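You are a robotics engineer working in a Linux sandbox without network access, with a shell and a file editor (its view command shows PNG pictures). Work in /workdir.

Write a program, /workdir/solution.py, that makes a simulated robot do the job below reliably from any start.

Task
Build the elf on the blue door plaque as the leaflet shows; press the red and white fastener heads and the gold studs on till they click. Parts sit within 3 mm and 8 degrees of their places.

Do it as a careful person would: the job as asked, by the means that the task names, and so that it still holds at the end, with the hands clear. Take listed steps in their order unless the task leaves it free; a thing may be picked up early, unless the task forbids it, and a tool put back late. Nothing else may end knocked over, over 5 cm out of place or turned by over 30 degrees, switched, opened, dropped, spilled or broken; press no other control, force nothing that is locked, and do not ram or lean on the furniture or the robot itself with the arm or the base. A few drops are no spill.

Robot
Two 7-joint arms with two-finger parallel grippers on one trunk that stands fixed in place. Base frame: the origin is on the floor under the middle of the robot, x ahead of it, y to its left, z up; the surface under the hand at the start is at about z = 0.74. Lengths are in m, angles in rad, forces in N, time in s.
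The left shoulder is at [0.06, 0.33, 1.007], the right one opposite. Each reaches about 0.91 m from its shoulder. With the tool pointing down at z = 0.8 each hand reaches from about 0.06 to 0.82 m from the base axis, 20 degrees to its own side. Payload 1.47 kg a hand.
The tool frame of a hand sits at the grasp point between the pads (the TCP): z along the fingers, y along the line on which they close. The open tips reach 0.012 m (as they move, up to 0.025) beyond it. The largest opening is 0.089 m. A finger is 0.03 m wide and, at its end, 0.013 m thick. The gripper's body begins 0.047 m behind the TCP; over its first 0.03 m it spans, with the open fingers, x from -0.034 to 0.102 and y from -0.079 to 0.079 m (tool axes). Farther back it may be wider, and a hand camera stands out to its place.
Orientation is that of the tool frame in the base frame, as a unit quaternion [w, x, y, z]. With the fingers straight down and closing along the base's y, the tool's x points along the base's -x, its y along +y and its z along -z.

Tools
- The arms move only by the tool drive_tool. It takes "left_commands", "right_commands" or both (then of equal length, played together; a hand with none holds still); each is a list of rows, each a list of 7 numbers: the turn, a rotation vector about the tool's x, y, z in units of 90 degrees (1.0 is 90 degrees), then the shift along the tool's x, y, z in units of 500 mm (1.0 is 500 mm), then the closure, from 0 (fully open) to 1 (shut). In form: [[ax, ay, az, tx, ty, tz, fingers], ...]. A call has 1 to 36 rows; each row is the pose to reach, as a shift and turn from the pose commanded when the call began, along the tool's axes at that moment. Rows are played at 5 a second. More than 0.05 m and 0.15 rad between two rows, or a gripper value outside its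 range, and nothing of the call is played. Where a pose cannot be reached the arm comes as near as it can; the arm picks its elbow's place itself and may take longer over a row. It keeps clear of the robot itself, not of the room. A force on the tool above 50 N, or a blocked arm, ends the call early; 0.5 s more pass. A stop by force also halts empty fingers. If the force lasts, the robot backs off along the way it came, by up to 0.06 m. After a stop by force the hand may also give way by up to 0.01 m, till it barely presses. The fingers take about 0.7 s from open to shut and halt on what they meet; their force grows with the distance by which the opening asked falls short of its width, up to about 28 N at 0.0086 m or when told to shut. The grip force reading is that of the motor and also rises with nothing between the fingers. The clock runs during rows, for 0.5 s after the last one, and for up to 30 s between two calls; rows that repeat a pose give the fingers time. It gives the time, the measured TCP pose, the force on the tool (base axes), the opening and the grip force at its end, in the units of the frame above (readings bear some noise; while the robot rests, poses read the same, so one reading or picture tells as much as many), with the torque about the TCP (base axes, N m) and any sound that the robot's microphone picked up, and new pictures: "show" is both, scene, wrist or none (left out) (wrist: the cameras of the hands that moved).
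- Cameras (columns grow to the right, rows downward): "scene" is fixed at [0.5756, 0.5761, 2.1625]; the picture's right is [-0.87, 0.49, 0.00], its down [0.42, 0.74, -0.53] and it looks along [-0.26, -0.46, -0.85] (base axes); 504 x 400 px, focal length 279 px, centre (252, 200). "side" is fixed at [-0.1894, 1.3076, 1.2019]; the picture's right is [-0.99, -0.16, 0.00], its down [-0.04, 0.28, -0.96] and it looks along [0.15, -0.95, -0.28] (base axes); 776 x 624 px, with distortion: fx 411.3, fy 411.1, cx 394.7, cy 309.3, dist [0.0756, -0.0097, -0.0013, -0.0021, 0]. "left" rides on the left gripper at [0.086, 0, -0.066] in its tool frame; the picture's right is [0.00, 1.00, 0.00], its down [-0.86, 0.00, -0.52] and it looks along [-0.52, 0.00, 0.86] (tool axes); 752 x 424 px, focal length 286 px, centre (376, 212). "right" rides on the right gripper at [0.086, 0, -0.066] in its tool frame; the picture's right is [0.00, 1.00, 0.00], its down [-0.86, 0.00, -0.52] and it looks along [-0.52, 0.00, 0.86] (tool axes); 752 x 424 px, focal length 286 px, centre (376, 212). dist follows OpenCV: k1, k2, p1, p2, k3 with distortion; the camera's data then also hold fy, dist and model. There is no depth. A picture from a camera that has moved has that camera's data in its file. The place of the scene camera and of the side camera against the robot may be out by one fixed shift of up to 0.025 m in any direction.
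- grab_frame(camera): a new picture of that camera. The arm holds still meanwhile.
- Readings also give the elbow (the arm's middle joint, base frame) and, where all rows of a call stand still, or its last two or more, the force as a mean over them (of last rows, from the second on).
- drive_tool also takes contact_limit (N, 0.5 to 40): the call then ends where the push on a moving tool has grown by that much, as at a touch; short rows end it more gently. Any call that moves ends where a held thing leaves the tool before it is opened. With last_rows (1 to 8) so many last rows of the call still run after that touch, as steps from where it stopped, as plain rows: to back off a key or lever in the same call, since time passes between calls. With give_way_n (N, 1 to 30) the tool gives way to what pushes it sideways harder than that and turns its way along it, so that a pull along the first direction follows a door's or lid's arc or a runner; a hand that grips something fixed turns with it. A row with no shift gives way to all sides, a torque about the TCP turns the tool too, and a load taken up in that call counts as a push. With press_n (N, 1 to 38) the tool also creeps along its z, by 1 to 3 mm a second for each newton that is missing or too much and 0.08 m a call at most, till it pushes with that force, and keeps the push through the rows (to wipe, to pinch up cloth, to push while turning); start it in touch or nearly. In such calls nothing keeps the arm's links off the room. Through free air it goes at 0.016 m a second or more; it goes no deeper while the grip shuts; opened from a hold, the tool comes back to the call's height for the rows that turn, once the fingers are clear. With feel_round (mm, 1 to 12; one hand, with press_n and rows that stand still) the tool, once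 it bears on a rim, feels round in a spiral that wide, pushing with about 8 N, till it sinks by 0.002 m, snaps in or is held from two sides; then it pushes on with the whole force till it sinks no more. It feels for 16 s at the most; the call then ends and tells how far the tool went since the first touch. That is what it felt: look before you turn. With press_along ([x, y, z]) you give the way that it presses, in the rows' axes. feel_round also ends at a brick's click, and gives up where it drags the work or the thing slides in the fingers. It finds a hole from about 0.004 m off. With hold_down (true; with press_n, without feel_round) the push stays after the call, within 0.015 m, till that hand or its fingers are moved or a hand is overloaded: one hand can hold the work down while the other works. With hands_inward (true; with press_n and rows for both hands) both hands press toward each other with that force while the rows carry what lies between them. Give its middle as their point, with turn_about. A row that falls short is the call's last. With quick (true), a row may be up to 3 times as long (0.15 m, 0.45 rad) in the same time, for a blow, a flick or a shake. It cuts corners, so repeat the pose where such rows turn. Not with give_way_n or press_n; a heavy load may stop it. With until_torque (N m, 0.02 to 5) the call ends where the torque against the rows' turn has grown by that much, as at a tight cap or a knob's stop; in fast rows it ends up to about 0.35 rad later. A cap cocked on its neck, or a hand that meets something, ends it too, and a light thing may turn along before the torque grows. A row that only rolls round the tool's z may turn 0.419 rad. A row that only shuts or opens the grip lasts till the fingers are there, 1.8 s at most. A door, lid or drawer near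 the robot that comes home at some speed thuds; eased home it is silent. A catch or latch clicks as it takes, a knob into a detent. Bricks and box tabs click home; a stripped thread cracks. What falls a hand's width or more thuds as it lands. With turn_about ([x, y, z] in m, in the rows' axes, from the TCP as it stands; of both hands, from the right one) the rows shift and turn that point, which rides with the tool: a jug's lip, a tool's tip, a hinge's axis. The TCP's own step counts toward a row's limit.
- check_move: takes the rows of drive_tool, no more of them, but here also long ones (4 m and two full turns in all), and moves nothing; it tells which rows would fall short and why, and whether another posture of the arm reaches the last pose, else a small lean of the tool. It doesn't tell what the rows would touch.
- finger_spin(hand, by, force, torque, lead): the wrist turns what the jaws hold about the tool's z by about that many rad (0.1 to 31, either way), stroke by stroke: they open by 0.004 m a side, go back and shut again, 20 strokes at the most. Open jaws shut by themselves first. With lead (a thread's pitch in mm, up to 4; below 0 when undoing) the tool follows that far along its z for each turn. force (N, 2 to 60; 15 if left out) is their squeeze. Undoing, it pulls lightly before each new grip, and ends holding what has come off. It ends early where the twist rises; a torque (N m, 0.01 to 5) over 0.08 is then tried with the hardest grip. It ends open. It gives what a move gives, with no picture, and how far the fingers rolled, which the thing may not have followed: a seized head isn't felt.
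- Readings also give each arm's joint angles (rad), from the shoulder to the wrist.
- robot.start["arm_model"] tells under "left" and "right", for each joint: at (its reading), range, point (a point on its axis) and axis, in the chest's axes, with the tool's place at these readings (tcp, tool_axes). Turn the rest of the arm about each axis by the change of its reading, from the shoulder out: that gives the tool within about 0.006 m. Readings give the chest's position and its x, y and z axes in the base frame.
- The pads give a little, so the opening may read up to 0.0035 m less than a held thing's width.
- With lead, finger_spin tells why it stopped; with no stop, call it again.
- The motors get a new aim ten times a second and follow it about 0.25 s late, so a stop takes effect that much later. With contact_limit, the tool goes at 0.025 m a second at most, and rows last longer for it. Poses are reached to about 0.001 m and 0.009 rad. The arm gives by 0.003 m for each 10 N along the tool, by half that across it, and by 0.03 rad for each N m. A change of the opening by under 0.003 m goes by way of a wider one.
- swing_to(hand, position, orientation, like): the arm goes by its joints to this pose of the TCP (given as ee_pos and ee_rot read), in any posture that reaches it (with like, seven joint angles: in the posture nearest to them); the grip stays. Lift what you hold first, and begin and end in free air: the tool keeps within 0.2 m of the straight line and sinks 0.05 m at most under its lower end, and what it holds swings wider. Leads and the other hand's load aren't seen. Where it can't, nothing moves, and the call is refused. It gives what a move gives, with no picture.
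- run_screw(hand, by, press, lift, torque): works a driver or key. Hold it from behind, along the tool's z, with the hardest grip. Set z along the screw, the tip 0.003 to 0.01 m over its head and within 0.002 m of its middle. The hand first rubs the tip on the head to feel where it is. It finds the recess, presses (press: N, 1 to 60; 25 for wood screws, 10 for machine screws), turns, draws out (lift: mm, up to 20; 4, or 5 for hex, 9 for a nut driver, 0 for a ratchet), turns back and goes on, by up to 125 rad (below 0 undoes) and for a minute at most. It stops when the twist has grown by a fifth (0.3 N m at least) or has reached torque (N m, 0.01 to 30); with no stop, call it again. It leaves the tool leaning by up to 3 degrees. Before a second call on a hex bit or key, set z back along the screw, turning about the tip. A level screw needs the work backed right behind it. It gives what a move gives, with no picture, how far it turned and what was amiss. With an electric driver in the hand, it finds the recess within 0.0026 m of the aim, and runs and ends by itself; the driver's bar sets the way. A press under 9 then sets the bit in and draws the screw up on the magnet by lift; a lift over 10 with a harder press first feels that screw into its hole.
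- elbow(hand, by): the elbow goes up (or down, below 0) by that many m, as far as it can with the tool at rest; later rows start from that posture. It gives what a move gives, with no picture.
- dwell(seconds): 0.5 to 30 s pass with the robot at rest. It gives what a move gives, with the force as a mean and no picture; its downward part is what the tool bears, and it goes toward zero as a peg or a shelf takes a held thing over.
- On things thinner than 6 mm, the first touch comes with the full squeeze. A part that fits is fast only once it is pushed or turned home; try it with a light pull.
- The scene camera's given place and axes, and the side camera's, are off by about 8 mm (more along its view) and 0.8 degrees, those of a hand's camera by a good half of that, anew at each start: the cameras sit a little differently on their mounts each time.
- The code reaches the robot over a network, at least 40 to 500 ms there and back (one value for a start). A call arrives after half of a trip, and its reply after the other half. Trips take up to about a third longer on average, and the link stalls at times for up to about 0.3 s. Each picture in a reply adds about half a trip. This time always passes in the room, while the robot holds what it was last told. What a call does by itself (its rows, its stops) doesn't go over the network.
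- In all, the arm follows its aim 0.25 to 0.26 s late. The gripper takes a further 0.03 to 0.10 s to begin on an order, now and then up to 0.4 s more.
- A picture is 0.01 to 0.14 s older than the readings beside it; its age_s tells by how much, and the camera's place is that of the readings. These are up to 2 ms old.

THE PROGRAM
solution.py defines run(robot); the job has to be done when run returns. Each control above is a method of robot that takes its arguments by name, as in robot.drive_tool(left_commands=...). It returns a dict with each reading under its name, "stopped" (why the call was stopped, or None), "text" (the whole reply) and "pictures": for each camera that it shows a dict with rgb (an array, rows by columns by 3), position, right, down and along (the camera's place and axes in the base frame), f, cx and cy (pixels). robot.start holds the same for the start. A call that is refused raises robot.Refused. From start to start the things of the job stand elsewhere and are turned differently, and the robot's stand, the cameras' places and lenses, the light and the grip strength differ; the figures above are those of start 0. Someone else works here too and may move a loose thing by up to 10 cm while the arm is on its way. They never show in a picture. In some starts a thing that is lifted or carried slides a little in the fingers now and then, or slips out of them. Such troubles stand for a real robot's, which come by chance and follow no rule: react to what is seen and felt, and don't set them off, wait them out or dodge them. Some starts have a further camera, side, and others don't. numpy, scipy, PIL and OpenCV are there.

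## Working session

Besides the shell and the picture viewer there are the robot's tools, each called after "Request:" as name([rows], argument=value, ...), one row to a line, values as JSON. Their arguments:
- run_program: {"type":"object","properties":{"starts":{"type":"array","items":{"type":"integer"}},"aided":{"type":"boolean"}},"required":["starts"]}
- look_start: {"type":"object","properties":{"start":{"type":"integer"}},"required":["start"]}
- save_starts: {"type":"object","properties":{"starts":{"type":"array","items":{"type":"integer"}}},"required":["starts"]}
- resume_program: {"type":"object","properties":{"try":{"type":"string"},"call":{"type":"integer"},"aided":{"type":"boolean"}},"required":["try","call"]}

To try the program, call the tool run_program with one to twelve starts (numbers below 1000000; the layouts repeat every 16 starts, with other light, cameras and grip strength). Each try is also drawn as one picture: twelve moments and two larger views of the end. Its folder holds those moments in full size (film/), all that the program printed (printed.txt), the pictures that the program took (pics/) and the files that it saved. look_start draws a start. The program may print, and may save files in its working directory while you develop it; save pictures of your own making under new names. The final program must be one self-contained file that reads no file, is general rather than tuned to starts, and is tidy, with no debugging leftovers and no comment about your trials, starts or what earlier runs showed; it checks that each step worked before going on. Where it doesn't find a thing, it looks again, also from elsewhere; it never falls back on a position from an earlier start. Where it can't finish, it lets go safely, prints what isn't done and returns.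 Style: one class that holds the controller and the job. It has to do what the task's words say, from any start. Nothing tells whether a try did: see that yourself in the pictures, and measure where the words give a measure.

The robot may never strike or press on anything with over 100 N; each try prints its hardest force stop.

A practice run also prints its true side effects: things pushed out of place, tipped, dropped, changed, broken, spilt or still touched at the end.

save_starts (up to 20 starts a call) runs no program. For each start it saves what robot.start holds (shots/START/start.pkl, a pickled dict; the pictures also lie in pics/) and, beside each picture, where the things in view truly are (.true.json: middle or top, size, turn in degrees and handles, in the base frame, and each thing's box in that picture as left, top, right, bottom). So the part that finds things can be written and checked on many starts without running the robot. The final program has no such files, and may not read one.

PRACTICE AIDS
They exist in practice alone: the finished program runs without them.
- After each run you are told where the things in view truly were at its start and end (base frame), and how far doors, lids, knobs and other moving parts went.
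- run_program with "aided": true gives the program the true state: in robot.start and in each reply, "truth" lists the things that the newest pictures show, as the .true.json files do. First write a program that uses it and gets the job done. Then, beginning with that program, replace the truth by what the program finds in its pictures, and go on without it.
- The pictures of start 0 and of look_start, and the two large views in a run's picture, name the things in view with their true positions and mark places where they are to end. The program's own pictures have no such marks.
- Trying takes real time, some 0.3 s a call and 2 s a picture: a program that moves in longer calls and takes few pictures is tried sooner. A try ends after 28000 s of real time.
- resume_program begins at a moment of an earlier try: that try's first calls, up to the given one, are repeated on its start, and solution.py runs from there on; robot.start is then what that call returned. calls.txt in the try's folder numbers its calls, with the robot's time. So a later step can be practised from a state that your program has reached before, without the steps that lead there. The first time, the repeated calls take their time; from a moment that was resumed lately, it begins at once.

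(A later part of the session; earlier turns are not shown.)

Request:
run_program(starts=[118,127,115,114,117,120,123,124], aided=true)

```text
start 118: the program ran to its end; ended at 2019 s after 776 calls; force stops 0; side effects: none; picture: runs/025_start118/film.png
truly, at the start (base frame, m): door plaque middle [0.59, 0.04, 0.756], turned 88.0 degrees; elf hand middle [0.519, -0.263, 0.749], turned -108.0 degrees; elf boot middle [0.719, -0.387, 0.756], turned 159.0 degrees; elf hand middle [0.606, 0.485, 0.747], turned -35.0 degrees; elf boot middle [0.645, 0.253, 0.758], turned -53.0 degrees; elf sleeve middle [0.5, -0.17, 0.749], turned -3.0 degrees; elf sleeve middle [0.613, 0.377, 0.758], turned 126.0 degrees; elf thigh middle [0.554, 0.378, 0.754], turned 88.0 degrees; elf thigh middle [0.418, 0.333, 0.743], turned 89.0 degrees; elf tunic middle [0.758, -0.242, 0.757], turned 71.0 degrees; elf head middle [0.843, 0.4, 0.756], turned 170.0 degrees; fastener head middle [0.747, -0.301, 0.751], turned -81.0 degrees; fastener head middle [0.611, -0.456, 0.745], turned -127.0 degrees; fastener head middle [0.462, -0.287, 0.751], turned -22.0 degrees; fastener head middle [0.65, -0.359, 0.751], turned 20.0 degrees; fastener head middle [0.422, -0.46, 0.745], turned 164.0 degrees
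truly, at the end (base frame, m): door plaque middle [0.59, 0.04, 0.756], turned 88.0 degrees; elf hand middle [0.608, 0.122, 0.762], turned 88.0 degrees; elf boot middle [0.709, 0.082, 0.762], turned 88.0 degrees; elf hand middle [0.603, -0.043, 0.762], turned 89.0 degrees; elf boot middle [0.706, -0.009, 0.762], turned 89.0 degrees; elf sleeve middle [0.569, -0.009, 0.757], turned 108.0 degrees; elf sleeve middle [0.572, 0.09, 0.757], turned -111.0 degrees; elf thigh middle [0.656, 0.01, 0.757], turned -18.0 degrees; elf thigh middle [0.658, 0.065, 0.757], turned -165.0 degrees; elf tunic middle [0.602, 0.039, 0.767], turned 89.0 degrees; elf head middle [0.498, 0.034, 0.774], turned 88.0 degrees; fastener head middle [0.64, 0.061, 0.771], turned 132.0 degrees; fastener head middle [0.565, 0.072, 0.771], turned -139.0 degrees; fastener head middle [0.563, 0.01, 0.771], turned -72.0 degrees; fastener head middle [0.579, 0.108, 0.771], turned 170.0 degrees; fastener head middle [0.675, 0.07, 0.771], turned 173.0 degrees
The elf is built.

start 127: the program ran to its end; ended at 1674 s after 676 calls; force stops 0; side effects: none; picture: runs/025_start127/film.png
truly, at the start (base frame, m): door plaque middle [0.724, 0.115, 0.756], turned 92.0 degrees; elf hand middle [0.535, -0.221, 0.748], turned -41.0 degrees; elf boot middle [0.848, -0.343, 0.746], turned -98.0 degrees; elf hand middle [0.678, 0.621, 0.746], turned 45.0 degrees; elf boot middle [0.613, 0.332, 0.754], turned 8.0 degrees; elf sleeve middle [0.633, -0.326, 0.747], turned -159.0 degrees; elf sleeve middle [0.727, 0.362, 0.758], turned 39.0 degrees; elf thigh middle [0.586, 0.482, 0.754], turned -114.0 degrees; elf thigh middle [0.665, 0.485, 0.755], turned 156.0 degrees; elf tunic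 middle [0.79, -0.111, 0.763], turned -94.0 degrees; elf head middle [0.897, 0.526, 0.757], turned 18.0 degrees; fastener head middle [0.748, -0.349, 0.745], turned 138.0 degrees; fastener head middle [0.513, -0.175, 0.745], turned -178.0 degrees; fastener head middle [0.625, -0.265, 0.751], turned -165.0 degrees; fastener head middle [0.695, -0.194, 0.751], turned -123.0 degrees; fastener head middle [0.716, -0.235, 0.751], turned 172.0 degrees
truly, at the end (base frame, m): door plaque middle [0.725, 0.114, 0.756], turned 91.0 degrees; elf hand middle [0.738, 0.198, 0.762], turned 92.0 degrees; elf boot middle [0.842, 0.162, 0.762], turned 91.0 degrees; elf hand middle [0.742, 0.032, 0.762], turned 91.0 degrees; elf boot middle [0.844, 0.072, 0.762], turned 91.0 degrees; elf sleeve middle [0.707, 0.065, 0.757], turned 111.0 degrees; elf sleeve middle [0.705, 0.163, 0.757], turned -108.0 degrees; elf thigh middle [0.792, 0.143, 0.757], turned -163.0 degrees; elf thigh middle [0.793, 0.089, 0.757], turned 165.0 degrees; elf tunic middle [0.737, 0.115, 0.767], turned 91.0 degrees; elf head middle [0.634, 0.104, 0.774], turned 91.0 degrees; fastener head middle [0.7, 0.083, 0.771], turned -75.0 degrees; fastener head middle [0.698, 0.145, 0.771], turned -90.0 degrees; fastener head middle [0.774, 0.138, 0.771], turned 1.0 degrees; fastener head middle [0.71, 0.182, 0.771], turned 143.0 degrees; fastener head middle [0.713, 0.047, 0.771], turned 112.0 degrees
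The elf is built.

start 115: the program ran to its end; ended at 984 s after 494 calls; force stops 0; side effects: none; picture: runs/025_start115/film.png
truly, at the start (base frame, m): door plaque middle [0.609, -0.074, 0.756], turned -89.0 degrees; elf hand middle [0.421, -0.419, 0.746], turned 134.0 degrees; elf boot middle [0.726, -0.517, 0.749], turned 10.0 degrees; elf hand middle [0.693, 0.326, 0.754], turned -140.0 degrees; elf boot middle [0.537, 0.139, 0.753], turned 93.0 degrees; elf sleeve middle [0.581, -0.362, 0.749], turned 119.0 degrees; elf sleeve middle [0.78, 0.195, 0.754], turned 82.0 degrees; elf thigh middle [0.484, 0.256, 0.747], turned -25.0 degrees; elf thigh middle [0.611, 0.427, 0.743], turned -116.0 degrees; elf tunic middle [0.747, -0.342, 0.758], turned 29.0 degrees; elf head middle [0.828, 0.306, 0.757], turned -7.0 degrees; fastener head middle [0.409, -0.341, 0.745], turned 135.0 degrees; fastener head middle [0.462, -0.316, 0.751], turned 40.0 degrees; fastener head middle [0.586, -0.225, 0.748], turned 154.0 degrees; fastener head middle [0.631, -0.56, 0.745], turned 158.0 degrees; fastener head middle [0.825, -0.411, 0.745], turned -166.0 degrees
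truly, at the end (base frame, m): door plaque middle [0.608, -0.075, 0.756], turned -89.0 degrees; elf hand middle [0.595, -0.158, 0.762], turned -89.0 degrees; elf boot middle [0.491, -0.121, 0.762], turned -90.0 degrees; elf hand middle [0.592, 0.008, 0.762], turned -89.0 degrees; elf boot middle [0.49, -0.031, 0.762], turned -90.0 degrees; elf sleeve middle [0.628, -0.025, 0.757], turned -69.0 degrees; elf sleeve middle [0.629, -0.124, 0.757], turned 71.0 degrees; elf thigh middle [0.542, -0.103, 0.757], turned 17.0 degrees; elf thigh middle [0.541, -0.048, 0.757], turned 164.0 degrees; elf tunic middle [0.598, -0.075, 0.767], turned -89.0 degrees; elf head middle [0.7, -0.065, 0.774], turned -89.0 degrees; fastener head middle [0.559, -0.053, 0.771], turned 156.0 degrees; fastener head middle [0.559, -0.098, 0.771], turned 145.0 degrees; fastener head middle [0.635, -0.105, 0.771], turned 0.0 degrees; fastener head middle [0.635, -0.043, 0.771], turned -36.0 degrees; fastener head middle [0.524, -0.043, 0.771], turned -82.0 degrees
The elf is built.

start 114: the program ran to its end; ended at 1424 s after 601 calls; force stops 0; side effects: none; picture: runs/025_start114/film.png
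truly, at the start (base frame, m): door plaque middle [0.656, 0.02, 0.756], turned -91.0 degrees; elf hand middle [0.655, -0.436, 0.747], turned 110.0 degrees; elf boot middle [0.793, -0.226, 0.749], turned 120.0 degrees; elf hand middle [0.59, 0.388, 0.758], turned -146.0 degrees; elf boot middle [0.541, 0.205, 0.754], turned 77.0 degrees; elf sleeve middle [0.477, -0.354, 0.747], turned -17.0 degrees; elf sleeve middle [0.852, 0.319, 0.743], turned -107.0 degrees; elf thigh middle [0.56, 0.494, 0.743], turned 162.0 degrees; elf thigh middle [0.45, 0.412, 0.744], turned 34.0 degrees; elf tunic middle [0.647, -0.186, 0.763], turned 6.0 degrees; elf head middle [0.709, 0.395, 0.764], turned -78.0 degrees; fastener head middle [0.91, -0.317, 0.745], turned -163.0 degrees; fastener head middle [0.785, -0.22, 0.751], turned -162.0 degrees; fastener head middle [0.49, -0.398, 0.751], turned 9.0 degrees; fastener head middle [0.532, -0.438, 0.745], turned 54.0 degrees; fastener head middle [0.5, -0.145, 0.751], turned -61.0 degrees
truly, at the end (base frame, m): door plaque middle [0.656, 0.02, 0.756], turned -91.0 degrees; elf hand middle [0.64, -0.063, 0.762], turned -90.0 degrees; elf boot middle [0.538, -0.024, 0.762], turned -90.0 degrees; elf hand middle [0.642, 0.103, 0.762], turned -91.0 degrees; elf boot middle [0.539, 0.067, 0.762], turned -91.0 degrees; elf sleeve middle [0.675, -0.03, 0.757], turned -111.0 degrees; elf sleeve middle [0.676, 0.069, 0.757], turned -71.0 degrees; elf thigh middle [0.59, 0.049, 0.757], turned -17.0 degrees; elf thigh middle [0.589, -0.006, 0.757], turned -164.0 degrees; elf tunic middle [0.644, 0.02, 0.767], turned -91.0 degrees; elf head middle [0.748, 0.026, 0.774], turned -90.0 degrees; fastener head middle [0.683, 0.05, 0.771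], turned -104.0 degrees; fastener head middle [0.607, 0.043, 0.771], turned -4.0 degrees; fastener head middle [0.682, -0.012, 0.771], turned -20.0 degrees; fastener head middle [0.606, -0.002, 0.771], turned -81.0 degrees; fastener head middle [0.67, 0.087, 0.771], turned 53.0 degrees
The elf is built.

start 117: the program ran to its end; ended at 1221 s after 568 calls; force stops 0; side effects: none; picture: runs/025_start117/film.png
truly, at the start (base frame, m): door plaque middle [0.602, 0.075, 0.756], turned -90.0 degrees; elf hand middle [0.437, -0.166, 0.748], turned -12.0 degrees; elf boot middle [0.735, -0.314, 0.756], turned -137.0 degrees; elf hand middle [0.589, 0.448, 0.758], turned 111.0 degrees; elf boot middle [0.623, 0.348, 0.758], turned -68.0 degrees; elf sleeve middle [0.556, -0.254, 0.749], turned 69.0 degrees; elf sleeve middle [0.732, 0.355, 0.756], turned -180.0 degrees; elf thigh middle [0.519, 0.356, 0.757], turned -172.0 degrees; elf thigh middle [0.484, 0.441, 0.749], turned 28.0 degrees; elf tunic middle [0.583, -0.132, 0.762], turned 175.0 degrees; elf head middle [0.788, 0.507, 0.757], turned 139.0 degrees; fastener head middle [0.645, -0.311, 0.751], turned 0.0 degrees; fastener head middle [0.408, -0.078, 0.745], turned 67.0 degrees; fastener head middle [0.414, -0.011, 0.745], turned 17.0 degrees; fastener head middle [0.751, -0.407, 0.745], turned 91.0 degrees; fastener head middle [0.539, -0.337, 0.751], turned 126.0 degrees
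truly, at the end (base frame, m): door plaque middle [0.602, 0.075, 0.756], turned -90.0 degrees; elf hand middle [0.587, -0.008, 0.762], turned -90.0 degrees; elf boot middle [0.484, 0.03, 0.762], turned -89.0 degrees; elf hand middle [0.587, 0.158, 0.762], turned -90.0 degrees; elf boot middle [0.484, 0.12, 0.762], turned -90.0 degrees; elf sleeve middle [0.622, 0.026, 0.757], turned 71.0 degrees; elf sleeve middle [0.622, 0.125, 0.757], turned 110.0 degrees; elf thigh middle [0.535, 0.048, 0.757], turned -164.0 degrees; elf thigh middle [0.535, 0.102, 0.757], turned -17.0 degrees; elf tunic middle [0.591, 0.075, 0.767], turned -90.0 degrees; elf head middle [0.693, 0.083, 0.774], turned -90.0 degrees; fastener head middle [0.552, 0.052, 0.771], turned 77.0 degrees; fastener head middle [0.552, 0.097, 0.771], turned -78.0 degrees; fastener head middle [0.628, 0.106, 0.771], turned 52.0 degrees; fastener head middle [0.628, 0.044, 0.771], turned 144.0 degrees; fastener head middle [0.615, 0.142, 0.771], turned -43.0 degrees
The elf is built.

start 120: the program ran to its end; ended at 1065 s after 525 calls; force stops 0; side effects: none; picture: runs/025_start120/film.png
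truly, at the start (base frame, m): door plaque middle [0.676, 0.073, 0.756], turned 90.0 degrees; elf hand middle [0.582, -0.279, 0.749], turned 6.0 degrees; elf boot middle [0.79, -0.338, 0.754], turned 15.0 degrees; elf hand middle [0.652, 0.464, 0.758], turned -152.0 degrees; elf boot middle [0.729, 0.316, 0.749], turned -3.0 degrees; elf sleeve middle [0.562, -0.173, 0.749], turned 176.0 degrees; elf sleeve middle [0.649, 0.303, 0.756], turned -109.0 degrees; elf thigh middle [0.828, 0.33, 0.753], turned 108.0 degrees; elf thigh middle [0.518, 0.5, 0.747], turned -48.0 degrees; elf tunic middle [0.703, -0.143, 0.762], turned -161.0 degrees; elf head middle [0.81, 0.514, 0.76], turned 94.0 degrees; fastener head middle [0.795, -0.253, 0.751], turned 45.0 degrees; fastener head middle [0.721, -0.255, 0.751], turned 135.0 degrees; fastener head middle [0.869, -0.066, 0.745], turned -114.0 degrees; fastener head middle [0.505, -0.341, 0.751], turned -62.0 degrees; fastener head middle [0.635, -0.41, 0.745], turned 20.0 degrees
truly, at the end (base frame, m): door plaque middle [0.676, 0.073, 0.756], turned 90.0 degrees; elf hand middle [0.691, 0.156, 0.762], turned 90.0 degrees; elf boot middle [0.793, 0.119, 0.762], turned 90.0 degrees; elf hand middle [0.691, -0.01, 0.762], turned 91.0 degrees; elf boot middle [0.794, 0.028, 0.762], turned 90.0 degrees; elf sleeve middle [0.656, 0.024, 0.757], turned 110.0 degrees; elf sleeve middle [0.656, 0.122, 0.757], turned -109.0 degrees; elf thigh middle [0.743, 0.046, 0.757], turned -16.0 degrees; elf thigh middle [0.742, 0.101, 0.757], turned -164.0 degrees; elf tunic middle [0.688, 0.073, 0.767], turned 90.0 degrees; elf head middle [0.584, 0.064, 0.774], turned 90.0 degrees; fastener head middle [0.65, 0.042, 0.771], turned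 130.0 degrees; fastener head middle [0.649, 0.104, 0.771], turned -19.0 degrees; fastener head middle [0.725, 0.096, 0.771], turned 82.0 degrees; fastener head middle [0.663, 0.006, 0.771], turned 106.0 degrees; fastener head middle [0.662, 0.141, 0.771], turned -99.0 degrees
The elf is built.

start 123: the program ran to its end; ended at 1404 s after 614 calls; force stops 0; side effects: none; picture: runs/025_start123/film.png
truly, at the start (base frame, m): door plaque middle [0.602, -0.025, 0.756], turned -90.0 degrees; elf hand middle [0.567, -0.475, 0.748], turned -112.0 degrees; elf boot middle [0.688, -0.468, 0.751], turned -63.0 degrees; elf hand middle [0.544, 0.364, 0.758], turned -147.0 degrees; elf boot middle [0.588, 0.205, 0.758], turned 128.0 degrees; elf sleeve middle [0.507, -0.344, 0.749], turned -167.0 degrees; elf sleeve middle [0.794, 0.156, 0.743], turned 87.0 degrees; elf thigh middle [0.476, 0.179, 0.753], turned 92.0 degrees; elf thigh middle [0.441, 0.35, 0.754], turned -34.0 degrees; elf tunic middle [0.722, -0.288, 0.763], turned 128.0 degrees; elf head middle [0.678, 0.445, 0.758], turned 102.0 degrees; fastener head middle [0.522, -0.277, 0.751], turned 45.0 degrees; fastener head middle [0.428, -0.336, 0.745], turned 45.0 degrees; fastener head middle [0.46, -0.185, 0.745], turned 130.0 degrees; fastener head middle [0.565, -0.313, 0.751], turned -53.0 degrees; fastener head middle [0.466, -0.454, 0.751], turned 91.0 degrees
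truly, at the end (base frame, m): door plaque middle [0.602, -0.025, 0.756], turned -90.0 degrees; elf hand middle [0.587, -0.108, 0.762], turned -90.0 degrees; elf boot middle [0.484, -0.07, 0.762], turned -90.0 degrees; elf hand middle [0.587, 0.058, 0.762], turned -91.0 degrees; elf boot middle [0.484, 0.02, 0.762], turned -90.0 degrees; elf sleeve middle [0.622, 0.024, 0.757], turned -70.0 degrees; elf sleeve middle [0.621, -0.074, 0.757], turned -109.0 degrees; elf thigh middle [0.535, -0.053, 0.757], turned 16.0 degrees; elf thigh middle [0.535, 0.003, 0.757], turned -16.0 degrees; elf tunic middle [0.59, -0.025, 0.767], turned -90.0 degrees; elf head middle [0.694, -0.017, 0.774], turned -89.0 degrees; fastener head middle [0.552, -0.047, 0.771], turned -16.0 degrees; fastener head middle [0.628, -0.056, 0.771], turned 84.0 degrees; fastener head middle [0.552, -0.002, 0.771], turned -163.0 degrees; fastener head middle [0.518, 0.008, 0.771], turned -15.0 degrees; fastener head middle [0.615, -0.092, 0.771], turned -159.0 degrees
The elf is built.

start 124: the program ran to its end; ended at 1012 s after 502 calls; force stops 0; side effects: none; picture: runs/025_start124/film.png
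truly, at the start (base frame, m): door plaque middle [0.689, 0.131, 0.756], turned -88.0 degrees; elf hand middle [0.562, -0.254, 0.749], turned 36.0 degrees; elf boot middle [0.813, -0.29, 0.754], turned -72.0 degrees; elf hand middle [0.56, 0.614, 0.747], turned 6.0 degrees; elf boot middle [0.651, 0.383, 0.758], turned -4.0 degrees; elf sleeve middle [0.588, -0.105, 0.749], turned -127.0 degrees; elf sleeve middle [0.761, 0.373, 0.749], turned 46.0 degrees; elf thigh middle [0.545, 0.37, 0.755], turned -22.0 degrees; elf thigh middle [0.532, 0.493, 0.748], turned 127.0 degrees; elf tunic middle [0.815, -0.146, 0.762], turned -10.0 degrees; elf head middle [0.811, 0.579, 0.758], turned -94.0 degrees; fastener head middle [0.652, -0.176, 0.751], turned 104.0 degrees; fastener head middle [0.525, -0.268, 0.745], turned 147.0 degrees; fastener head middle [0.632, -0.338, 0.745], turned 85.0 degrees; fastener head middle [0.606, -0.187, 0.751], turned 39.0 degrees; fastener head middle [0.511, -0.194, 0.745], turned -39.0 degrees
truly, at the end (base frame, m): door plaque middle [0.689, 0.13, 0.756], turned -89.0 degrees; elf hand middle [0.676, 0.047, 0.762], turned -88.0 degrees; elf boot middle [0.573, 0.082, 0.762], turned -89.0 degrees; elf hand middle [0.672, 0.213, 0.762], turned -89.0 degrees; elf boot middle [0.57, 0.172, 0.762], turned -89.0 degrees; elf sleeve middle [0.71, 0.082, 0.757], turned -108.0 degrees; elf sleeve middle [0.707, 0.18, 0.757], turned -69.0 degrees; elf thigh middle [0.622, 0.156, 0.757], turned -15.0 degrees; elf thigh middle [0.623, 0.101, 0.757], turned 18.0 degrees; elf tunic middle [0.678, 0.13, 0.767], turned -88.0 degrees; elf head middle [0.78, 0.141, 0.774], turned -88.0 degrees; fastener head middle [0.639, 0.152, 0.771],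 turned -103.0 degrees; fastener head middle [0.716, 0.1, 0.771], turned -153.0 degrees; fastener head middle [0.64, 0.107, 0.771], turned 43.0 degrees; fastener head middle [0.715, 0.162, 0.771], turned 21.0 degrees; fastener head middle [0.606, 0.096, 0.771], turned -74.0 degrees
The elf is built.
```

```bash
cd /workdir; cp -r src src_025; python3 exp/st.py 025 | cut -c1-200; for s in 118 127 115 114 117 120 123 124; do echo "== $s"; grep ">>>\|PRESSED\|DROP\|MOVED\|REFUSED\|FLIP" runs/025_start$s/log.txt | cut -c1-130; done
```

```text
thigh 17 tries [(0, 1), (1, 15), (6, 1)] {}
sleeve 18 tries [(0, 2), (1, 14), (5, 2)] {}
tunic 10 tries [(0, 2), (1, 8)] {}
hand 19 tries [(0, 3), (1, 15), (2, 1)] {'the fingers have no pr': 2}
boot 19 tries [(0, 2), (1, 16), (2, 1)] {'the boot (mirrored) sl': 2}
gold stud 17 tries [(0, 1), (1, 16)] {'the gold stud has move': 1}
white 46 tries [(0, 13), (1, 32), (2, 1)] {"the fingers don't get ": 1, 'slipped ou': 1}
red 44 tries [(0, 11), (1, 33)] {'a cap went down its pe': 1, 'slipped out ': 1, 'the fingers have no pr': 1}
head 11 tries [(0, 3), (1, 8)] {'the fingers have no pr': 1}
025 114 63 gold stud 1.2 14.0  5.0 [83.1 10. -0.] right ankle [-45.9 10. 0. ] 0 the gold stud has moved.
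025 115 66 red 1.9 14.0 14.0 4.0 [-85.6 30. -0.] right shoulder [120.8 30. 0. ] 1 a cap went down its peg with no cl
025 118 20 sleeve 0.7 28.3 28.4 4.4 [-63.7 15.2 -0.5] right sleeve [59.1 15. 0. ] lift 0.5 5 
025 118 48 boot 1.8 41.5  4.4 [67. 29.6 0.3] left boot [-151.3 30. 0. ] lift 0.5 0 the boot (mirrored) slipped out of
025 118 65 boot 2.1 35.6 36.3 4.4 [43.5 15. 0.4] left boot [178.7 15. 0. ] lift 0.5 1 the boot (mirrored) slipped out of
025 118 77 red 0.6 14.0 13.8 5.5 [55.1 0. 0.] left hip [133.7 0. 0. ] 0 the red fastener head slipped out 
025 118 97 white 6.6 14.0  2.5 [95.9 60. -0.] rest [680. 128.8 763.6] 15 [-120. -15. 0.] 0 the fingers don't get down beside 
025 118 113 white 1.6 14.0 14.2 5.5 [147.8 0. 0.] left elbow [-31.3 0. 0. ] 0 the white fastener head slipped ou
025 118 122 red 11.9 14.0  5.0 [165.2 -10. 0.] rest [680. -51.2 761.6] 105 [-90. 65. 0.] 0 the fingers have no proper hold of
025 120 28 sleeve 1.2 28.3 28.4 4.4 [165.9 14.9 -0.6] left sleeve [100.2 15. 0. ] lift 0.5 5 
025 123 20 thigh 1.2 63.8 64.8 4.4 [-178.2 -0.1 -9.8] right thigh [106.3 0. 0. ] lift 0.5 6 
025 123 64 hand 2.9 29.9  4.4 [93.6 15.7 1.4] left hand [150.1 15. 0. ] lift 0.5 0 the fingers have no proper hold of
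025 127 54 hand 2.6 29.7  4.4 [67.1 51.9 -15.6] right hand [-148.4 55. 0. ] lift 0.5 0 the fingers have no proper hold of
025 127 137 head 4.9 12.0  9.0 [171.6 57.7 5.] head [-118.4 65. 0. ] lift 0.5 0 the fingers have no proper hold of
== 118
[49|439] >>> Trouble: the boot (mirrored) slipped out of the fingers.
[67|623] >>> Trouble: the boot (mirrored) slipped out of the fingers.
[78|738] >>> Trouble: the red fastener head slipped out of the fingers.
[78|743] SWING right [ 1.5  0.3 -2.   2.1  0.3  1.2 -0.3] REFUSED [ 458.6 -500.1  978.1]
[84|816] DROP white fastener head [674.8  69.  771.1] 0
[84|822] >>> Trouble: the white fastener head slipped out of the fingers.
[98|1042] >>> Trouble: the fingers don't get down beside the white fastener head.
[114|1257] >>> Trouble: the white fastener head slipped out of the fingers.
[123|1375] >>> Trouble: the fingers have no proper hold of the red fastener head.
[171|2019] >>> The elf is built.
== 127
[55|496] >>> Trouble: the fingers have no proper hold of the hand.
[68|668] FLIP left [ 0.2  1.3  1.   1.1 -0.4  1.  -1.5] [ 0.8  0.8 -0.7  1.9 -0.4 -0.1  1.1] [ 537.2 -219.6  822.9] [47.5 38.3 -8.
[68|673] FLIP left [ 0.8  0.6 -0.7  1.9 -0.5  0.   1. ] [ 0.8  0.8 -0.7  1.9 -0.4 -0.1  1.1] [730.  202.9 900. ] [-167.9   45.2   
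[69|686] FLIP left [ 0.7  0.7 -0.6  1.9 -0.4 -0.1  1. ] [-0.2 -0.1 -0.2  2.1 -0.   1.1  0. ] [729.1 204.9 817. ] [-168.3   42.1   
[88|914] >>> Trouble: the white fastener head isn't where it was.
[107|1202] DROP gold stud [862.6 157.  770.9] 0
[107|1205] >>> Trouble: the gold stud slipped out of the fingers.
[109|1222] PRESSED gold stud at the right ankle False [ 0.2 -0.2 -0.1] [-178.4   30.     0. ]
[121|1352] DROP red fastener head [774.8  94.2 770.8] 0
[121|1356] >>> Trouble: the red fastener head slipped out of the fingers.
[123|1376] PRESSED red fastener head at the left hip False [-0.   0.1 -1.1] [136.6  20.   -0. ]
[129|1450] FLIP right [ 0.2  0.6 -0.1  1.7  0.1  0.7 -0.2] [ 1.3  1.2 -1.1  2.1  0.1 -0.1  1.2] [ 689.7 -291.6  822.7] [-172.1   1
[130|1469] FLIP right [ 1.3  1.2 -1.1  2.   0.2 -0.1  1.2] [ 1.   1.4 -0.9  1.   0.1  0.1  1. ] [ 703.4 -228.5  814.6] [151.7  59.
[138|1550] >>> Trouble: the fingers have no proper hold of the head.
[149|1674] >>> The elf is built.
== 115
[68|552] >>> Trouble: a cap went down its peg with no click.
[70|568] PRESSED red fastener head at the right shoulder True [ 0.1  2.  -0.7] [150.8   0.    0. ]
[73|606] SWING right [ 2.6 -1.2 -1.6  1.6 -1.   1.5 -1.3] REFUSED [555.1 -46.9 901.4]
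[78|670] DROP white fastener head [620.5  -5.7 771.1] 0
[78|673] >>> Trouble: the white fastener head slipped out of the fingers.
[80|696] PRESSED white fastener head at the left elbow False [ 0.6 -0.  -0.7] [45.8  0.   0. ]
[96|843] DROP white fastener head [523.9 -42.2 771.2] 0
[96|846] >>> Trouble: the white fastener head slipped out of the fingers.
[98|866] PRESSED white fastener head at the left knee False [-0.1 -0.6 -0.7] [30.8  0.   0. ]
[112|984] >>> The elf is built.
== 114
[64|595] >>> Trouble: the gold stud has moved.
[70|649] DROP gold stud [516.9  61.1 771.1] 0
[70|652] >>> Trouble: the gold stud slipped out of the fingers.
[72|680] PRESSED gold stud at the left ankle False [ 0.3 -0.2  0.5] [-90.9   0.    0. ]
[109|1192] DROP red fastener head [680.8 -10.7 770.9] 0
[115|1240] >>> Trouble: the red fastener head at the right shoulder doesn't go on.
[133|1424] >>> The elf is built.
== 117
[64|506] DROP red fastener head [627.4  43.3 771.1] 0
[64|509] >>> Trouble: the red fastener head slipped out of the fingers.
[66|532] PRESSED red fastener head at the right shoulder False [ 1.2 -1.  -0.8] [45.  0.  0.]
[85|786] SWING right [ 2.4 -1.5 -1.7  1.7 -0.3  1.1 -1.5] REFUSED [521.3 -32.3 898.8]
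[99|973] DROP red fastener head [551.6  51.9 770.9] 0
[99|976] >>> Trouble: the red fastener head slipped out of the fingers.
[101|1001] PRESSED red fastener head at the right hip False [ 0.4  0.2 -0.6] [-90.   0.   0.]
[122|1221] >>> The elf is built.
== 120
[80|683] DROP white fastener head [761.6  40.7 771.2] 0
[80|685] >>> Trouble: the white fastener head slipped out of the fingers.
[82|707] PRESSED white fastener head at the left knee False [-0.4 -0.5  0.2] [-179.4   20.     0. ]
[102|912] DROP red fastener head [727.   50.4 771.3] 0
[102|914] >>> Trouble: the red fastener head slipped out of the fingers.
[104|935] PRESSED red fastener head at the left hip False [ 0.6  0.4 -0.2] [150.6  10.    0. ]
[118|1065] >>> The elf is built.
== 123
[65|577] >>> Trouble: the fingers have no proper hold of the hand (mirrored).
[81|741] DROP red fastener head [629.4 -55.5 771.2] 0
[81|744] >>> Trouble: the red fastener head slipped out of the fingers.
[83|763] PRESSED red fastener head at the right shoulder False [ 1.1  0.2 -1. ] [-89.9   0.    0. ]
[100|1046] DROP gold stud [463.8 -62.6 771.1] 0
[100|1049] >>> Trouble: the gold stud slipped out of the fingers.
[102|1076] PRESSED gold stud at the right ankle False [ 0.5 -1.2  0.7] [15.1  0.   0. ]
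[132|1404] >>> The elf is built.
== 124
[51|375] FLIP right [-0.4  0.9  0.5  1.4 -0.5  0.7  0.2] [-0.8  1.3  1.   1.6 -0.6 -0.1 -0.4] [ 771.7 -337.8  827.5] [-176.4   15.
[53|409] FLIP right [ 1.7  1.1 -1.   2.   0.2 -0.2  0.9] [ 0.7 -0.2 -1.   2.1 -0.2  1.2  0.2] [575.8  92.1 815.7] [-167.    56.   
[71|599] DROP white fastener head [606.7  94.6 771.5] 0
[71|601] >>> Trouble: the white fastener head slipped out of the fingers.
[73|623] PRESSED white fastener head at the right knee False [ 0.6  0.1 -0.3] [-88.5   0.    0. ]
[85|751] DROP white fastener head [605.  160.2 771.1] 0
[85|754] >>> Trouble: the white fastener head slipped out of the fingers.
[87|770] PRESSED white fastener head at the left knee False [ 0.4  0.  -0.8] [-88.5   0.    0. ]
[113|1012] >>> The elf is built.
```

```bash
cd /workdir; for s in 118 127 115 114 117 120 123 124; do echo "== $s snaps: $(grep -c snap runs/025_start$s/log.txt) $(grep -c snap runs/025_start$s/calls.txt)"; done; grep -A14 DROP runs/025_start124/log.txt | cut -c1-190 | head -36;  grep -B8 -A14 "no click" runs/025_start115/log.txt | cut -c1-190; head -c 600 runs/025_start124/calls.txt
```

```text
== 118 snaps: 10 0
== 127 snaps: 10 0
== 115 snaps: 10 0
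== 114 snaps: 10 0
== 117 snaps: 10 0
== 120 snaps: 10 0
== 123 snaps: 10 0
== 124 snaps: 10 0
[71|599] DROP white fastener head [606.7  94.6 771.5] 0
[71|601]   drive [] err [0.3 0.2 0.9] w 0.0  ['heard: snap']
[71|601] >>> Trouble: the white fastener head slipped out of the fingers.
[71|602]   drive [] err [-0.1 -0.2 -3.9] w 0.0 stopped in row 1 (right hand): the held thing left the tool; the commanded pose is now the measured one 
[73|612]  plaque [0.2 0.1 0.1 0. ]
[73|612] round [607.5 102.7 754. ] hea0.99 gol0.90 whi0.73 whi0.90 red0.86 red0.91 red0.93 red0.89 whi0.84
[73|623]   drive [15, 10] err [0.6 0.1 6.7] w 0.0 stopped in row 14 (left hand): the force on the tool changed by as much as was asked; the commanded pose now lies on the row's line, as far 
[73|623] PRESSED white fastener head at the right knee False [ 0.6  0.1 -0.3] [-88.5   0.    0. ]
[75|640]  plaque [ 0.2 -0.1 -0.3  0. ]
[75|640]  cap white 0.61 [628.2 -35.9 751.5] 0 ['white', 'white']
[75|640] PLAN white fastener head left 0.4 w 14.0 ov 5.5 [43.8  0.   0. ] -> left elbow [151.5   0.    0. ] 
[76|648]  last 0.88 [0.7 0.3 0. ] [0.4 0.1 0. ]
[76|654]   squeeze 11.0 -> 13.9 F 8 dt 1.2 dz 0.1 [ 0.2 -0.3]  [-0.5 -0.7  2.9]
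[76|655]   squeeze 0.0 -> 13.9 F 28 dt 1.0 dz 0.1 [ 0.2 -0.3]  [-0.8  0.4  3. ]
[76|657]  held w 13.9 [0.2 0.  0.4]
--
[85|751] DROP white fastener head [605.  160.2 771.1] 0
[85|754]   drive [] err [ 0.1 -0.1  0.4] w 0.0  ['heard: snap']
[85|754] >>> Trouble: the white fastener head slipped out of the fingers.
[85|754]   drive [] err [ 0.9  0.  -4.1] w 0.0 stopped in row 1 (left hand): the held thing left the tool; the commanded pose is now the measured one 
[87|759]  plaque [ 0.1 -0.1  0.1 -0. ]
[87|759] round [603.8 160.7 754. ] hea0.99 gol0.90 red0.86 red0.93 red0.90
[87|770] PRESSED white fastener head at the left knee False [ 0.4  0.  -0.8] [-88.5   0.    0. ]
[89|784]  plaque None
[89|784]  cap red 0.88 [ 525.4 -268.9  745.5] 0 ['red', 'red']
[89|784] PLAN red fastener head left 3.2 w 14.0 ov 4.0 [166.9  50.    0. ] -> right shoulder [-133.5   50.    -0. ] 
[90|789]  last 0.91 [-0.1  0.1 -0. ] [-0.  0.  0.]
[90|795]   squeeze 11.0 -> 14.1 F 7 dt 1.4 dz 0.0 [-0.3  0.3]  [-1.1  0.2  0.9]
[90|796]   squeeze 0.0 -> 14.1 F 28 dt 1.2 dz 0.0 [-0.3  0.3]  [-0.7 -0.8 -0.5]
[90|799]  held w 14.1 [0.7 0.  0.5]
[91|802]  load 0.64 [-0.5  1.3 -0.6] [-0.   0.1 -0. ]
[67|527]  last 0.78 [-1.1 -1.   0. ] [-1.1 -0.9  0. ]
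[67|533]   squeeze 11.0 -> 14.0 F 5 dt 1.1 dz 0.3 [ 0.2 -0.1]  [-0.5  0.3  0.1]
[67|534]   squeeze 0.0 -> 14.0 F 28 dt 1.2 dz 0.3 [ 0.2 -0.1]  [ 0.2  0.2 -0.1]
[67|536]  held w 14.0 [-0.1  0.   0.1]
[68|542]  load 0.81 [ 0.7 -0.9  0.4] [-0. -0. -0.]
[68|542]  plaque [ 0.1  0.6  0.2 -0.5]
[68|548]   drive [1, 6] err [ 0.9 -0.5  1.8] w 14.0  
[68|549]   drive [1, 12] err [0.3 0.1 3.5] w 14.0  
[68|552] >>> Trouble: a cap went down its peg with no click.
[70|559]  plaque [-0.  -0.2  0.2 -0.5]
[70|559] round [ 635.6 -104.6  771.2] hea0.99 gol0.89 red0.89 gol0.84 whi0.87 whi0.77 red0.88 whi0.73 whi0.90
[70|568]   drive [15, 10] err [0.1 2.  6.3] w 0.0  ['heard: snap']
[70|568] PRESSED red fastener head at the right shoulder True [ 0.1  2.  -0.7] [150.8   0.    0. ]
[72|584]  plaque None
[72|584]  cap red 0.77 [ 408.8 -340.8  745.5] 0 ['red', 'red']
[72|584] PLAN red fastener head right 1.4 w 14.0 ov 5.0 [-66.7  10.    0. ] -> left hip [-44.2  10.    0. ] 
[73|593]  last 0.91 [-0.2 -0.2 -0. ] [-0.  -0.1  0. ]
[73|599]   squeeze 11.0 -> 13.8 F 7 dt 1.4 dz 0.4 [-0.2 -0.2]  [ 0.7 -0.7  1.2]
[73|600]   squeeze 0.0 -> 13.8 F 28 dt 1.1 dz 0.4 [-0.2 -0.2]  [-0.8  0.1  0.3]
[73|602]  held w 13.8 [0.1 0.  0.7]
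[73|606] SWING right [ 2.6 -1.2 -1.6  1.6 -1.   1.5 -1.3] REFUSED [555.1 -46.9 901.4]
[73|615] SWING right [ 0.9 -1.  -1.1  2.5 -1.1  1.1  0.8] [-0.3 -0.  -0.1  2.3  0.   0.4 -0. ] [ 545.7 -536.1  945.5]
[74|622]  load 0.67 [-0.6  0.5 -0.1] [-0. -0. -0.]
1 1.1 s drive_tool
2 2.1 s swing_to
3 3.1 s drive_tool
4 3.9 s swing_to
5 9.2 s drive_tool
6 11.8 s drive_tool
7 16.4 s drive_tool
8 16.5 s grab_frame
9 18.7 s drive_tool
10 18.8 s grab_frame
11 22.3 s drive_tool
12 22.4 s grab_frame
13 25.8 s drive_tool
14 25.9 s grab_frame
15 28.2 s drive_tool
16 28.3 s grab_frame
17 31.9 s drive_tool
18 32.0 s grab_frame
19 34.4 s drive_tool
20 34.5 s grab_frame
21 37.9 s drive_tool
22 38.0 s grab_frame
23 40.5 s drive_tool
24 41.5 s drive_tool
25 43.7 s swing_to
26 44.9 s drive_tool
27 45.0 s grab_frame
28 47.6 s drive_tool
29 52.1 s drive_tool
30 52.2 s g
```

```bash
cd /workdir; f(){ awk -F'[[|]' -v a=$2 -v b=$3 '$2>=a && $2<=b' runs/025_start$1/log.txt | cut -c1-110; echo; }; f 118 20 26; f 120 28 34; f 123 20 27
```

```text
[20|141]  plaque None
[20|141] inspect sleeve 0.98 [612.6 375.9 760.7] slope 1
[20|141] PLAN sleeve left 0.7 w 28.3 ov 4.4 [-63.7  15.2  -0.5] -> right sleeve [59.1 15.   0. ] lift 0.5
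[21|148]  last 1.00 [ 0.3 -0.2  0. ] [ 0.3 -0.2  0.1]
[21|155]   squeeze 23.3 -> 28.4 F 17 dt 2.0 dz -0.2 [-0.1  0.1]  [0.4 1.3 0.2]
[21|156]   squeeze 0.0 -> 28.4 F 27 dt 1.3 dz -0.2 [-0.1  0.1]  [ 0.4  0.8 -0.8]
[21|159]  held w 28.4 [0.  0.  0.1]
[22|168]  load 0.79 [ 1.7 -0.4  0.5] [ 1.1 -0.9  0.2]
[22|168]  plaque [ 0.1 -0.5 -0.1  0. ]
[22|173]   drive [2, 6] err [-0.2 -0.1 16.5] w 28.4 stopped in row 5 (left hand): the force on the tool change
[22|175]   drive [1, 6] err [-0.1  0.  16.4] w 28.4 stopped in row 5 (left hand): the force on the tool change
[22|177]   drive [1, 6] err [-0.1 -0.1 16.3] w 28.4 stopped in row 5 (left hand): the force on the tool change
[23|180]  load 0.79 [-0.1  0.2 -0. ] [ 1.4 -0.6 -0.1]
[23|180]  plaque [ 0.3 -0.3  0.   0. ]
[23|184]   drive [2, 6] err [ 0.  -0.4 15.5] w 28.4 stopped in row 5 (left hand): the force on the tool change
[23|186]   drive [1, 6] err [ 0.   0.1 15.4] w 28.4 stopped in row 5 (left hand): the force on the tool change
[23|188]   drive [1, 6] err [-0.1  0.2 15.1] w 28.4 stopped in row 5 (left hand): the force on the tool change
[24|191]  load 0.73 [0.9 0.3 0.2] [ 2.3  3.7 -0.5]
[24|191]  plaque [ 0.3 -0.3 -0.2  0. ]
[24|195]   drive [2, 6] err [-0.2 -0.3 18.3] w 28.4 stopped in row 4 (left hand): the force on the tool change
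[24|197]   drive [1, 6] err [ 0.2  0.2 18.4] w 28.4 stopped in row 5 (left hand): the force on the tool change
[24|199]   drive [1, 6] err [-0.3  0.  18.1] w 28.4 stopped in row 4 (left hand): the force on the tool change
[25|201]  load 0.83 [-1.1 -0.3 -0.2] [-1.  -1.1  0.1]
[25|201]  plaque [ 0.3 -0.5  0.   0. ]
[25|206]   drive [2, 6] err [-0.1 -0.1 17.4] w 28.4 stopped in row 4 (left hand): the force on the tool change
[25|208]   drive [1, 6] err [-0.1 -0.2 17.3] w 28.4 stopped in row 5 (left hand): the force on the tool change
[25|209]   drive [1, 6] err [ 0.  -0.1 17.3] w 28.4 stopped in row 4 (left hand): the force on the tool change
[26|212]  load 0.76 [ 0.  0. -0.] [-0.3 -0.4  0.1]
[26|212]  plaque [ 0.1 -0.5  0.  -0. ]
[26|218]   drive [2, 6] err [ 0.1 -0.6  0.7] w 28.4  

[28|202]  plaque [0.4 1.  0.1 0. ]
[28|202] inspect sleeve 0.96 [ 562.6 -173.6  752.1] slope 1
[28|202] PLAN sleeve left 1.2 w 28.3 ov 4.4 [165.9  14.9  -0.6] -> left sleeve [100.2  15.    0. ] lift 0.5
[29|206]  last 0.99 [0.6 0.1 0.1] [ 0.6  0.1 -0. ]
[29|212]   squeeze 23.3 -> 28.4 F 12 dt 1.7 dz 0.1 [0.1 0.4]  [-0.6 -0.4 -0.8]
[29|213]   squeeze 0.0 -> 28.4 F 20 dt 1.1 dz 0.1 [0.1 0.4]  [-0.3  0.8 -0.7]
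[29|215]  held w 28.4 [-0.1  0.   0.2]
[30|218]  load 0.67 [-0.3 -0.7 -0.1] [ 0.8 -0.9 -0.2]
[30|218]  plaque [ 0.   0.1 -0.1  0. ]
[30|222]   drive [2, 6] err [ 0.2 -0.4 16.4] w 28.4 stopped in row 5 (left hand): the force on the tool change
[30|224]   drive [1, 6] err [-0.1  0.  16.3] w 28.4 stopped in row 6 (left hand): the force on the tool change
[30|226]   drive [1, 6] err [-0.2  0.  16.1] w 28.4 stopped in row 6 (left hand): the force on the tool change
[31|228]  load 0.70 [0.1 0.1 0. ] [ 1.4  0.4 -0.2]
[31|228]  plaque [ 0.   0.3  0.1 -0. ]
[31|232]   drive [2, 6] err [ 0.1 -0.7 16.9] w 28.4 stopped in row 5 (left hand): the force on the tool change
[31|233]   drive [1, 6] err [-0.1  0.  16.1] w 28.4 stopped in row 6 (left hand): the force on the tool change
[31|235]   drive [1, 6] err [-0.1  0.  15.7] w 28.4 stopped in row 6 (left hand): the force on the tool change
[32|237]  load 0.68 [ 1.  -0.1  0.3] [ 1.   3.9 -0.4]
[32|237]  plaque [-0.2  0.2  0.1 -0. ]
[32|241]   drive [2, 6] err [-0.1 -0.2 17.9] w 28.4 stopped in row 4 (left hand): the force on the tool change
[32|243]   drive [1, 6] err [ 0.2 -0.1 18. ] w 28.4 stopped in row 6 (left hand): the force on the tool change
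[32|244]   drive [1, 6] err [-0.3  0.1 17.8] w 28.4 stopped in row 5 (left hand): the force on the tool change
[33|247]  load 0.76 [-0.9  0.2 -0.2] [-0.2  0.   0.1]
[33|247]  plaque [-0.2  0.2  0.1 -0. ]
[33|251]   drive [2, 6] err [ 0.6 -0.7 17.7] w 28.4 stopped in row 5 (left hand): the force on the tool change
[33|252]   drive [1, 6] err [ 0.3 -0.1 17.7] w 28.4 stopped in row 5 (left hand): the force on the tool change
[33|254]   drive [1, 6] err [ 0.  -0.1 17.7] w 28.4 stopped in row 5 (left hand): the force on the tool change
[34|256]  load 0.79 [-0.8 -0.4 -0.1] [-0.9 -0.5  0.1]
[34|256]  plaque [-0.1  0.1  0.2 -0. ]
[34|261]   drive [2, 6] err [0.1 0.2 0.7] w 28.4  

[20|131]  plaque None
[20|131] inspect thigh 1.00 [476.8 179.5 755.5] slope 10
[20|131] PLAN thigh left 1.2 w 63.8 ov 4.4 [-178.2   -0.1   -9.8] -> right thigh [106.3   0.    0. ] lift 0.5
[21|138]  last 1.00 [ 0.6 -0.2 -0. ] [ 0.4 -0.2 -0.3]
[21|145]   squeeze 58.8 -> 64.8 F 14 dt 1.9 dz 0.4 [ 0.2 -0.6]  [0.4 0.6 0.4]
[21|146]   squeeze 0.0 -> 64.8 F 27 dt 1.4 dz 0.4 [ 0.2 -0.6]  [ 0.4 -0.3  0.7]
[21|149]  held w 64.8 [-0.1  0.   0.6]
[22|153]  load 0.68 [-4.4 -1.4  0. ] [ 3.4 -1.5  5.4]
[22|153]  plaque [ 0.2 -0.1  0.2  0. ]
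[22|157]   drive [2, 6] err [ 0.3 -0.  14.8] w 64.8 stopped in row 6 (left hand): the force on the tool change
[22|159]   drive [1, 6] err [ 0.1  0.1 14.8] w 64.8 stopped in row 6 (left hand): the force on the tool change
[22|161]   drive [1, 6] err [ 0.   0.3 14.5] w 64.8 stopped in row 5 (left hand): the force on the tool change
[23|164]  load 0.65 [ 0.1 -0.  -0. ] [-0.1  0.5  0.3]
[23|164]  plaque [0.  0.1 0.1 0. ]
[23|168]   drive [2, 6] err [-0.3 -0.1 14.7] w 64.8 stopped in row 6 (left hand): the force on the tool change
[23|170]   drive [1, 6] err [ 0.   0.1 14.6] w 64.8 stopped in row 5 (left hand): the force on the tool change
[23|172]   drive [1, 6] err [ 0.1  0.3 14.4] w 64.8 stopped in row 5 (left hand): the force on the tool change
[24|174]  load 0.65 [ 0.4 -0.3  0. ] [-0.  -0.1 -0.1]
[24|174]  plaque [0.2 0.2 0.  0. ]
[24|179]   drive [2, 6] err [ 0.4 -0.6 15.7] w 64.8 stopped in row 5 (left hand): the force on the tool change
[24|180]   drive [1, 6] err [ 0.  -0.1 15.7] w 64.8 stopped in row 5 (left hand): the force on the tool change
[24|182]   drive [1, 6] err [-0.1  0.  15.7] w 64.8 stopped in row 5 (left hand): the force on the tool change
[25|185]  load 0.69 [0.8 0.4 0. ] [-0.3 -0.9 -0.9]
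[25|185]  plaque [0.2 0.1 0.1 0. ]
[25|190]   drive [2, 6] err [ 0.1 -0.9 14.3] w 64.8 stopped in row 6 (left hand): the force on the tool change
[25|192]   drive [1, 6] err [ 0.   0.  14.3] w 64.8 stopped in row 5 (left hand): the force on the tool change
[25|193]   drive [1, 6] err [ 0.  -0.1 14.3] w 64.8 stopped in row 6 (left hand): the force on the tool change
[26|196]  load 0.75 [ 0.  -0.1 -0. ] [ 0.1 -0.3 -0.3]
[26|196]  plaque [ 0.2  0.2 -0.1  0. ]
[26|201]   drive [2, 6] err [ 0.8  0.1 14.6] w 64.8 stopped in row 5 (left hand): the force on the tool change
[26|202]   drive [1, 6] err [ 0.1  0.  14.6] w 64.8 stopped in row 5 (left hand): the force on the tool change
[26|204]   drive [1, 6] err [ 0.1 -0.1 14.6] w 64.8 stopped in row 5 (left hand): the force on the tool change
[27|207]  load 0.87 [ 1.9 -0.1  0.1] [-0.9 -2.6 -3.6]
[27|207]  plaque [0.2 0.1 0.1 0. ]
[27|212]   drive [2, 6] err [-0.2 -0.3 15.7] w 64.8 stopped in row 5 (left hand): the force on the tool change
[27|216]   drive [1, 6] err [-0.3 -0.2  4.4] w 64.8 stopped in row 16 (left hand): the force on the tool chang
[27|217]   drive [1, 6] err [ 0.  -0.1  4.3] w 64.8 stopped in row 5 (left hand): the force on the tool change
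```

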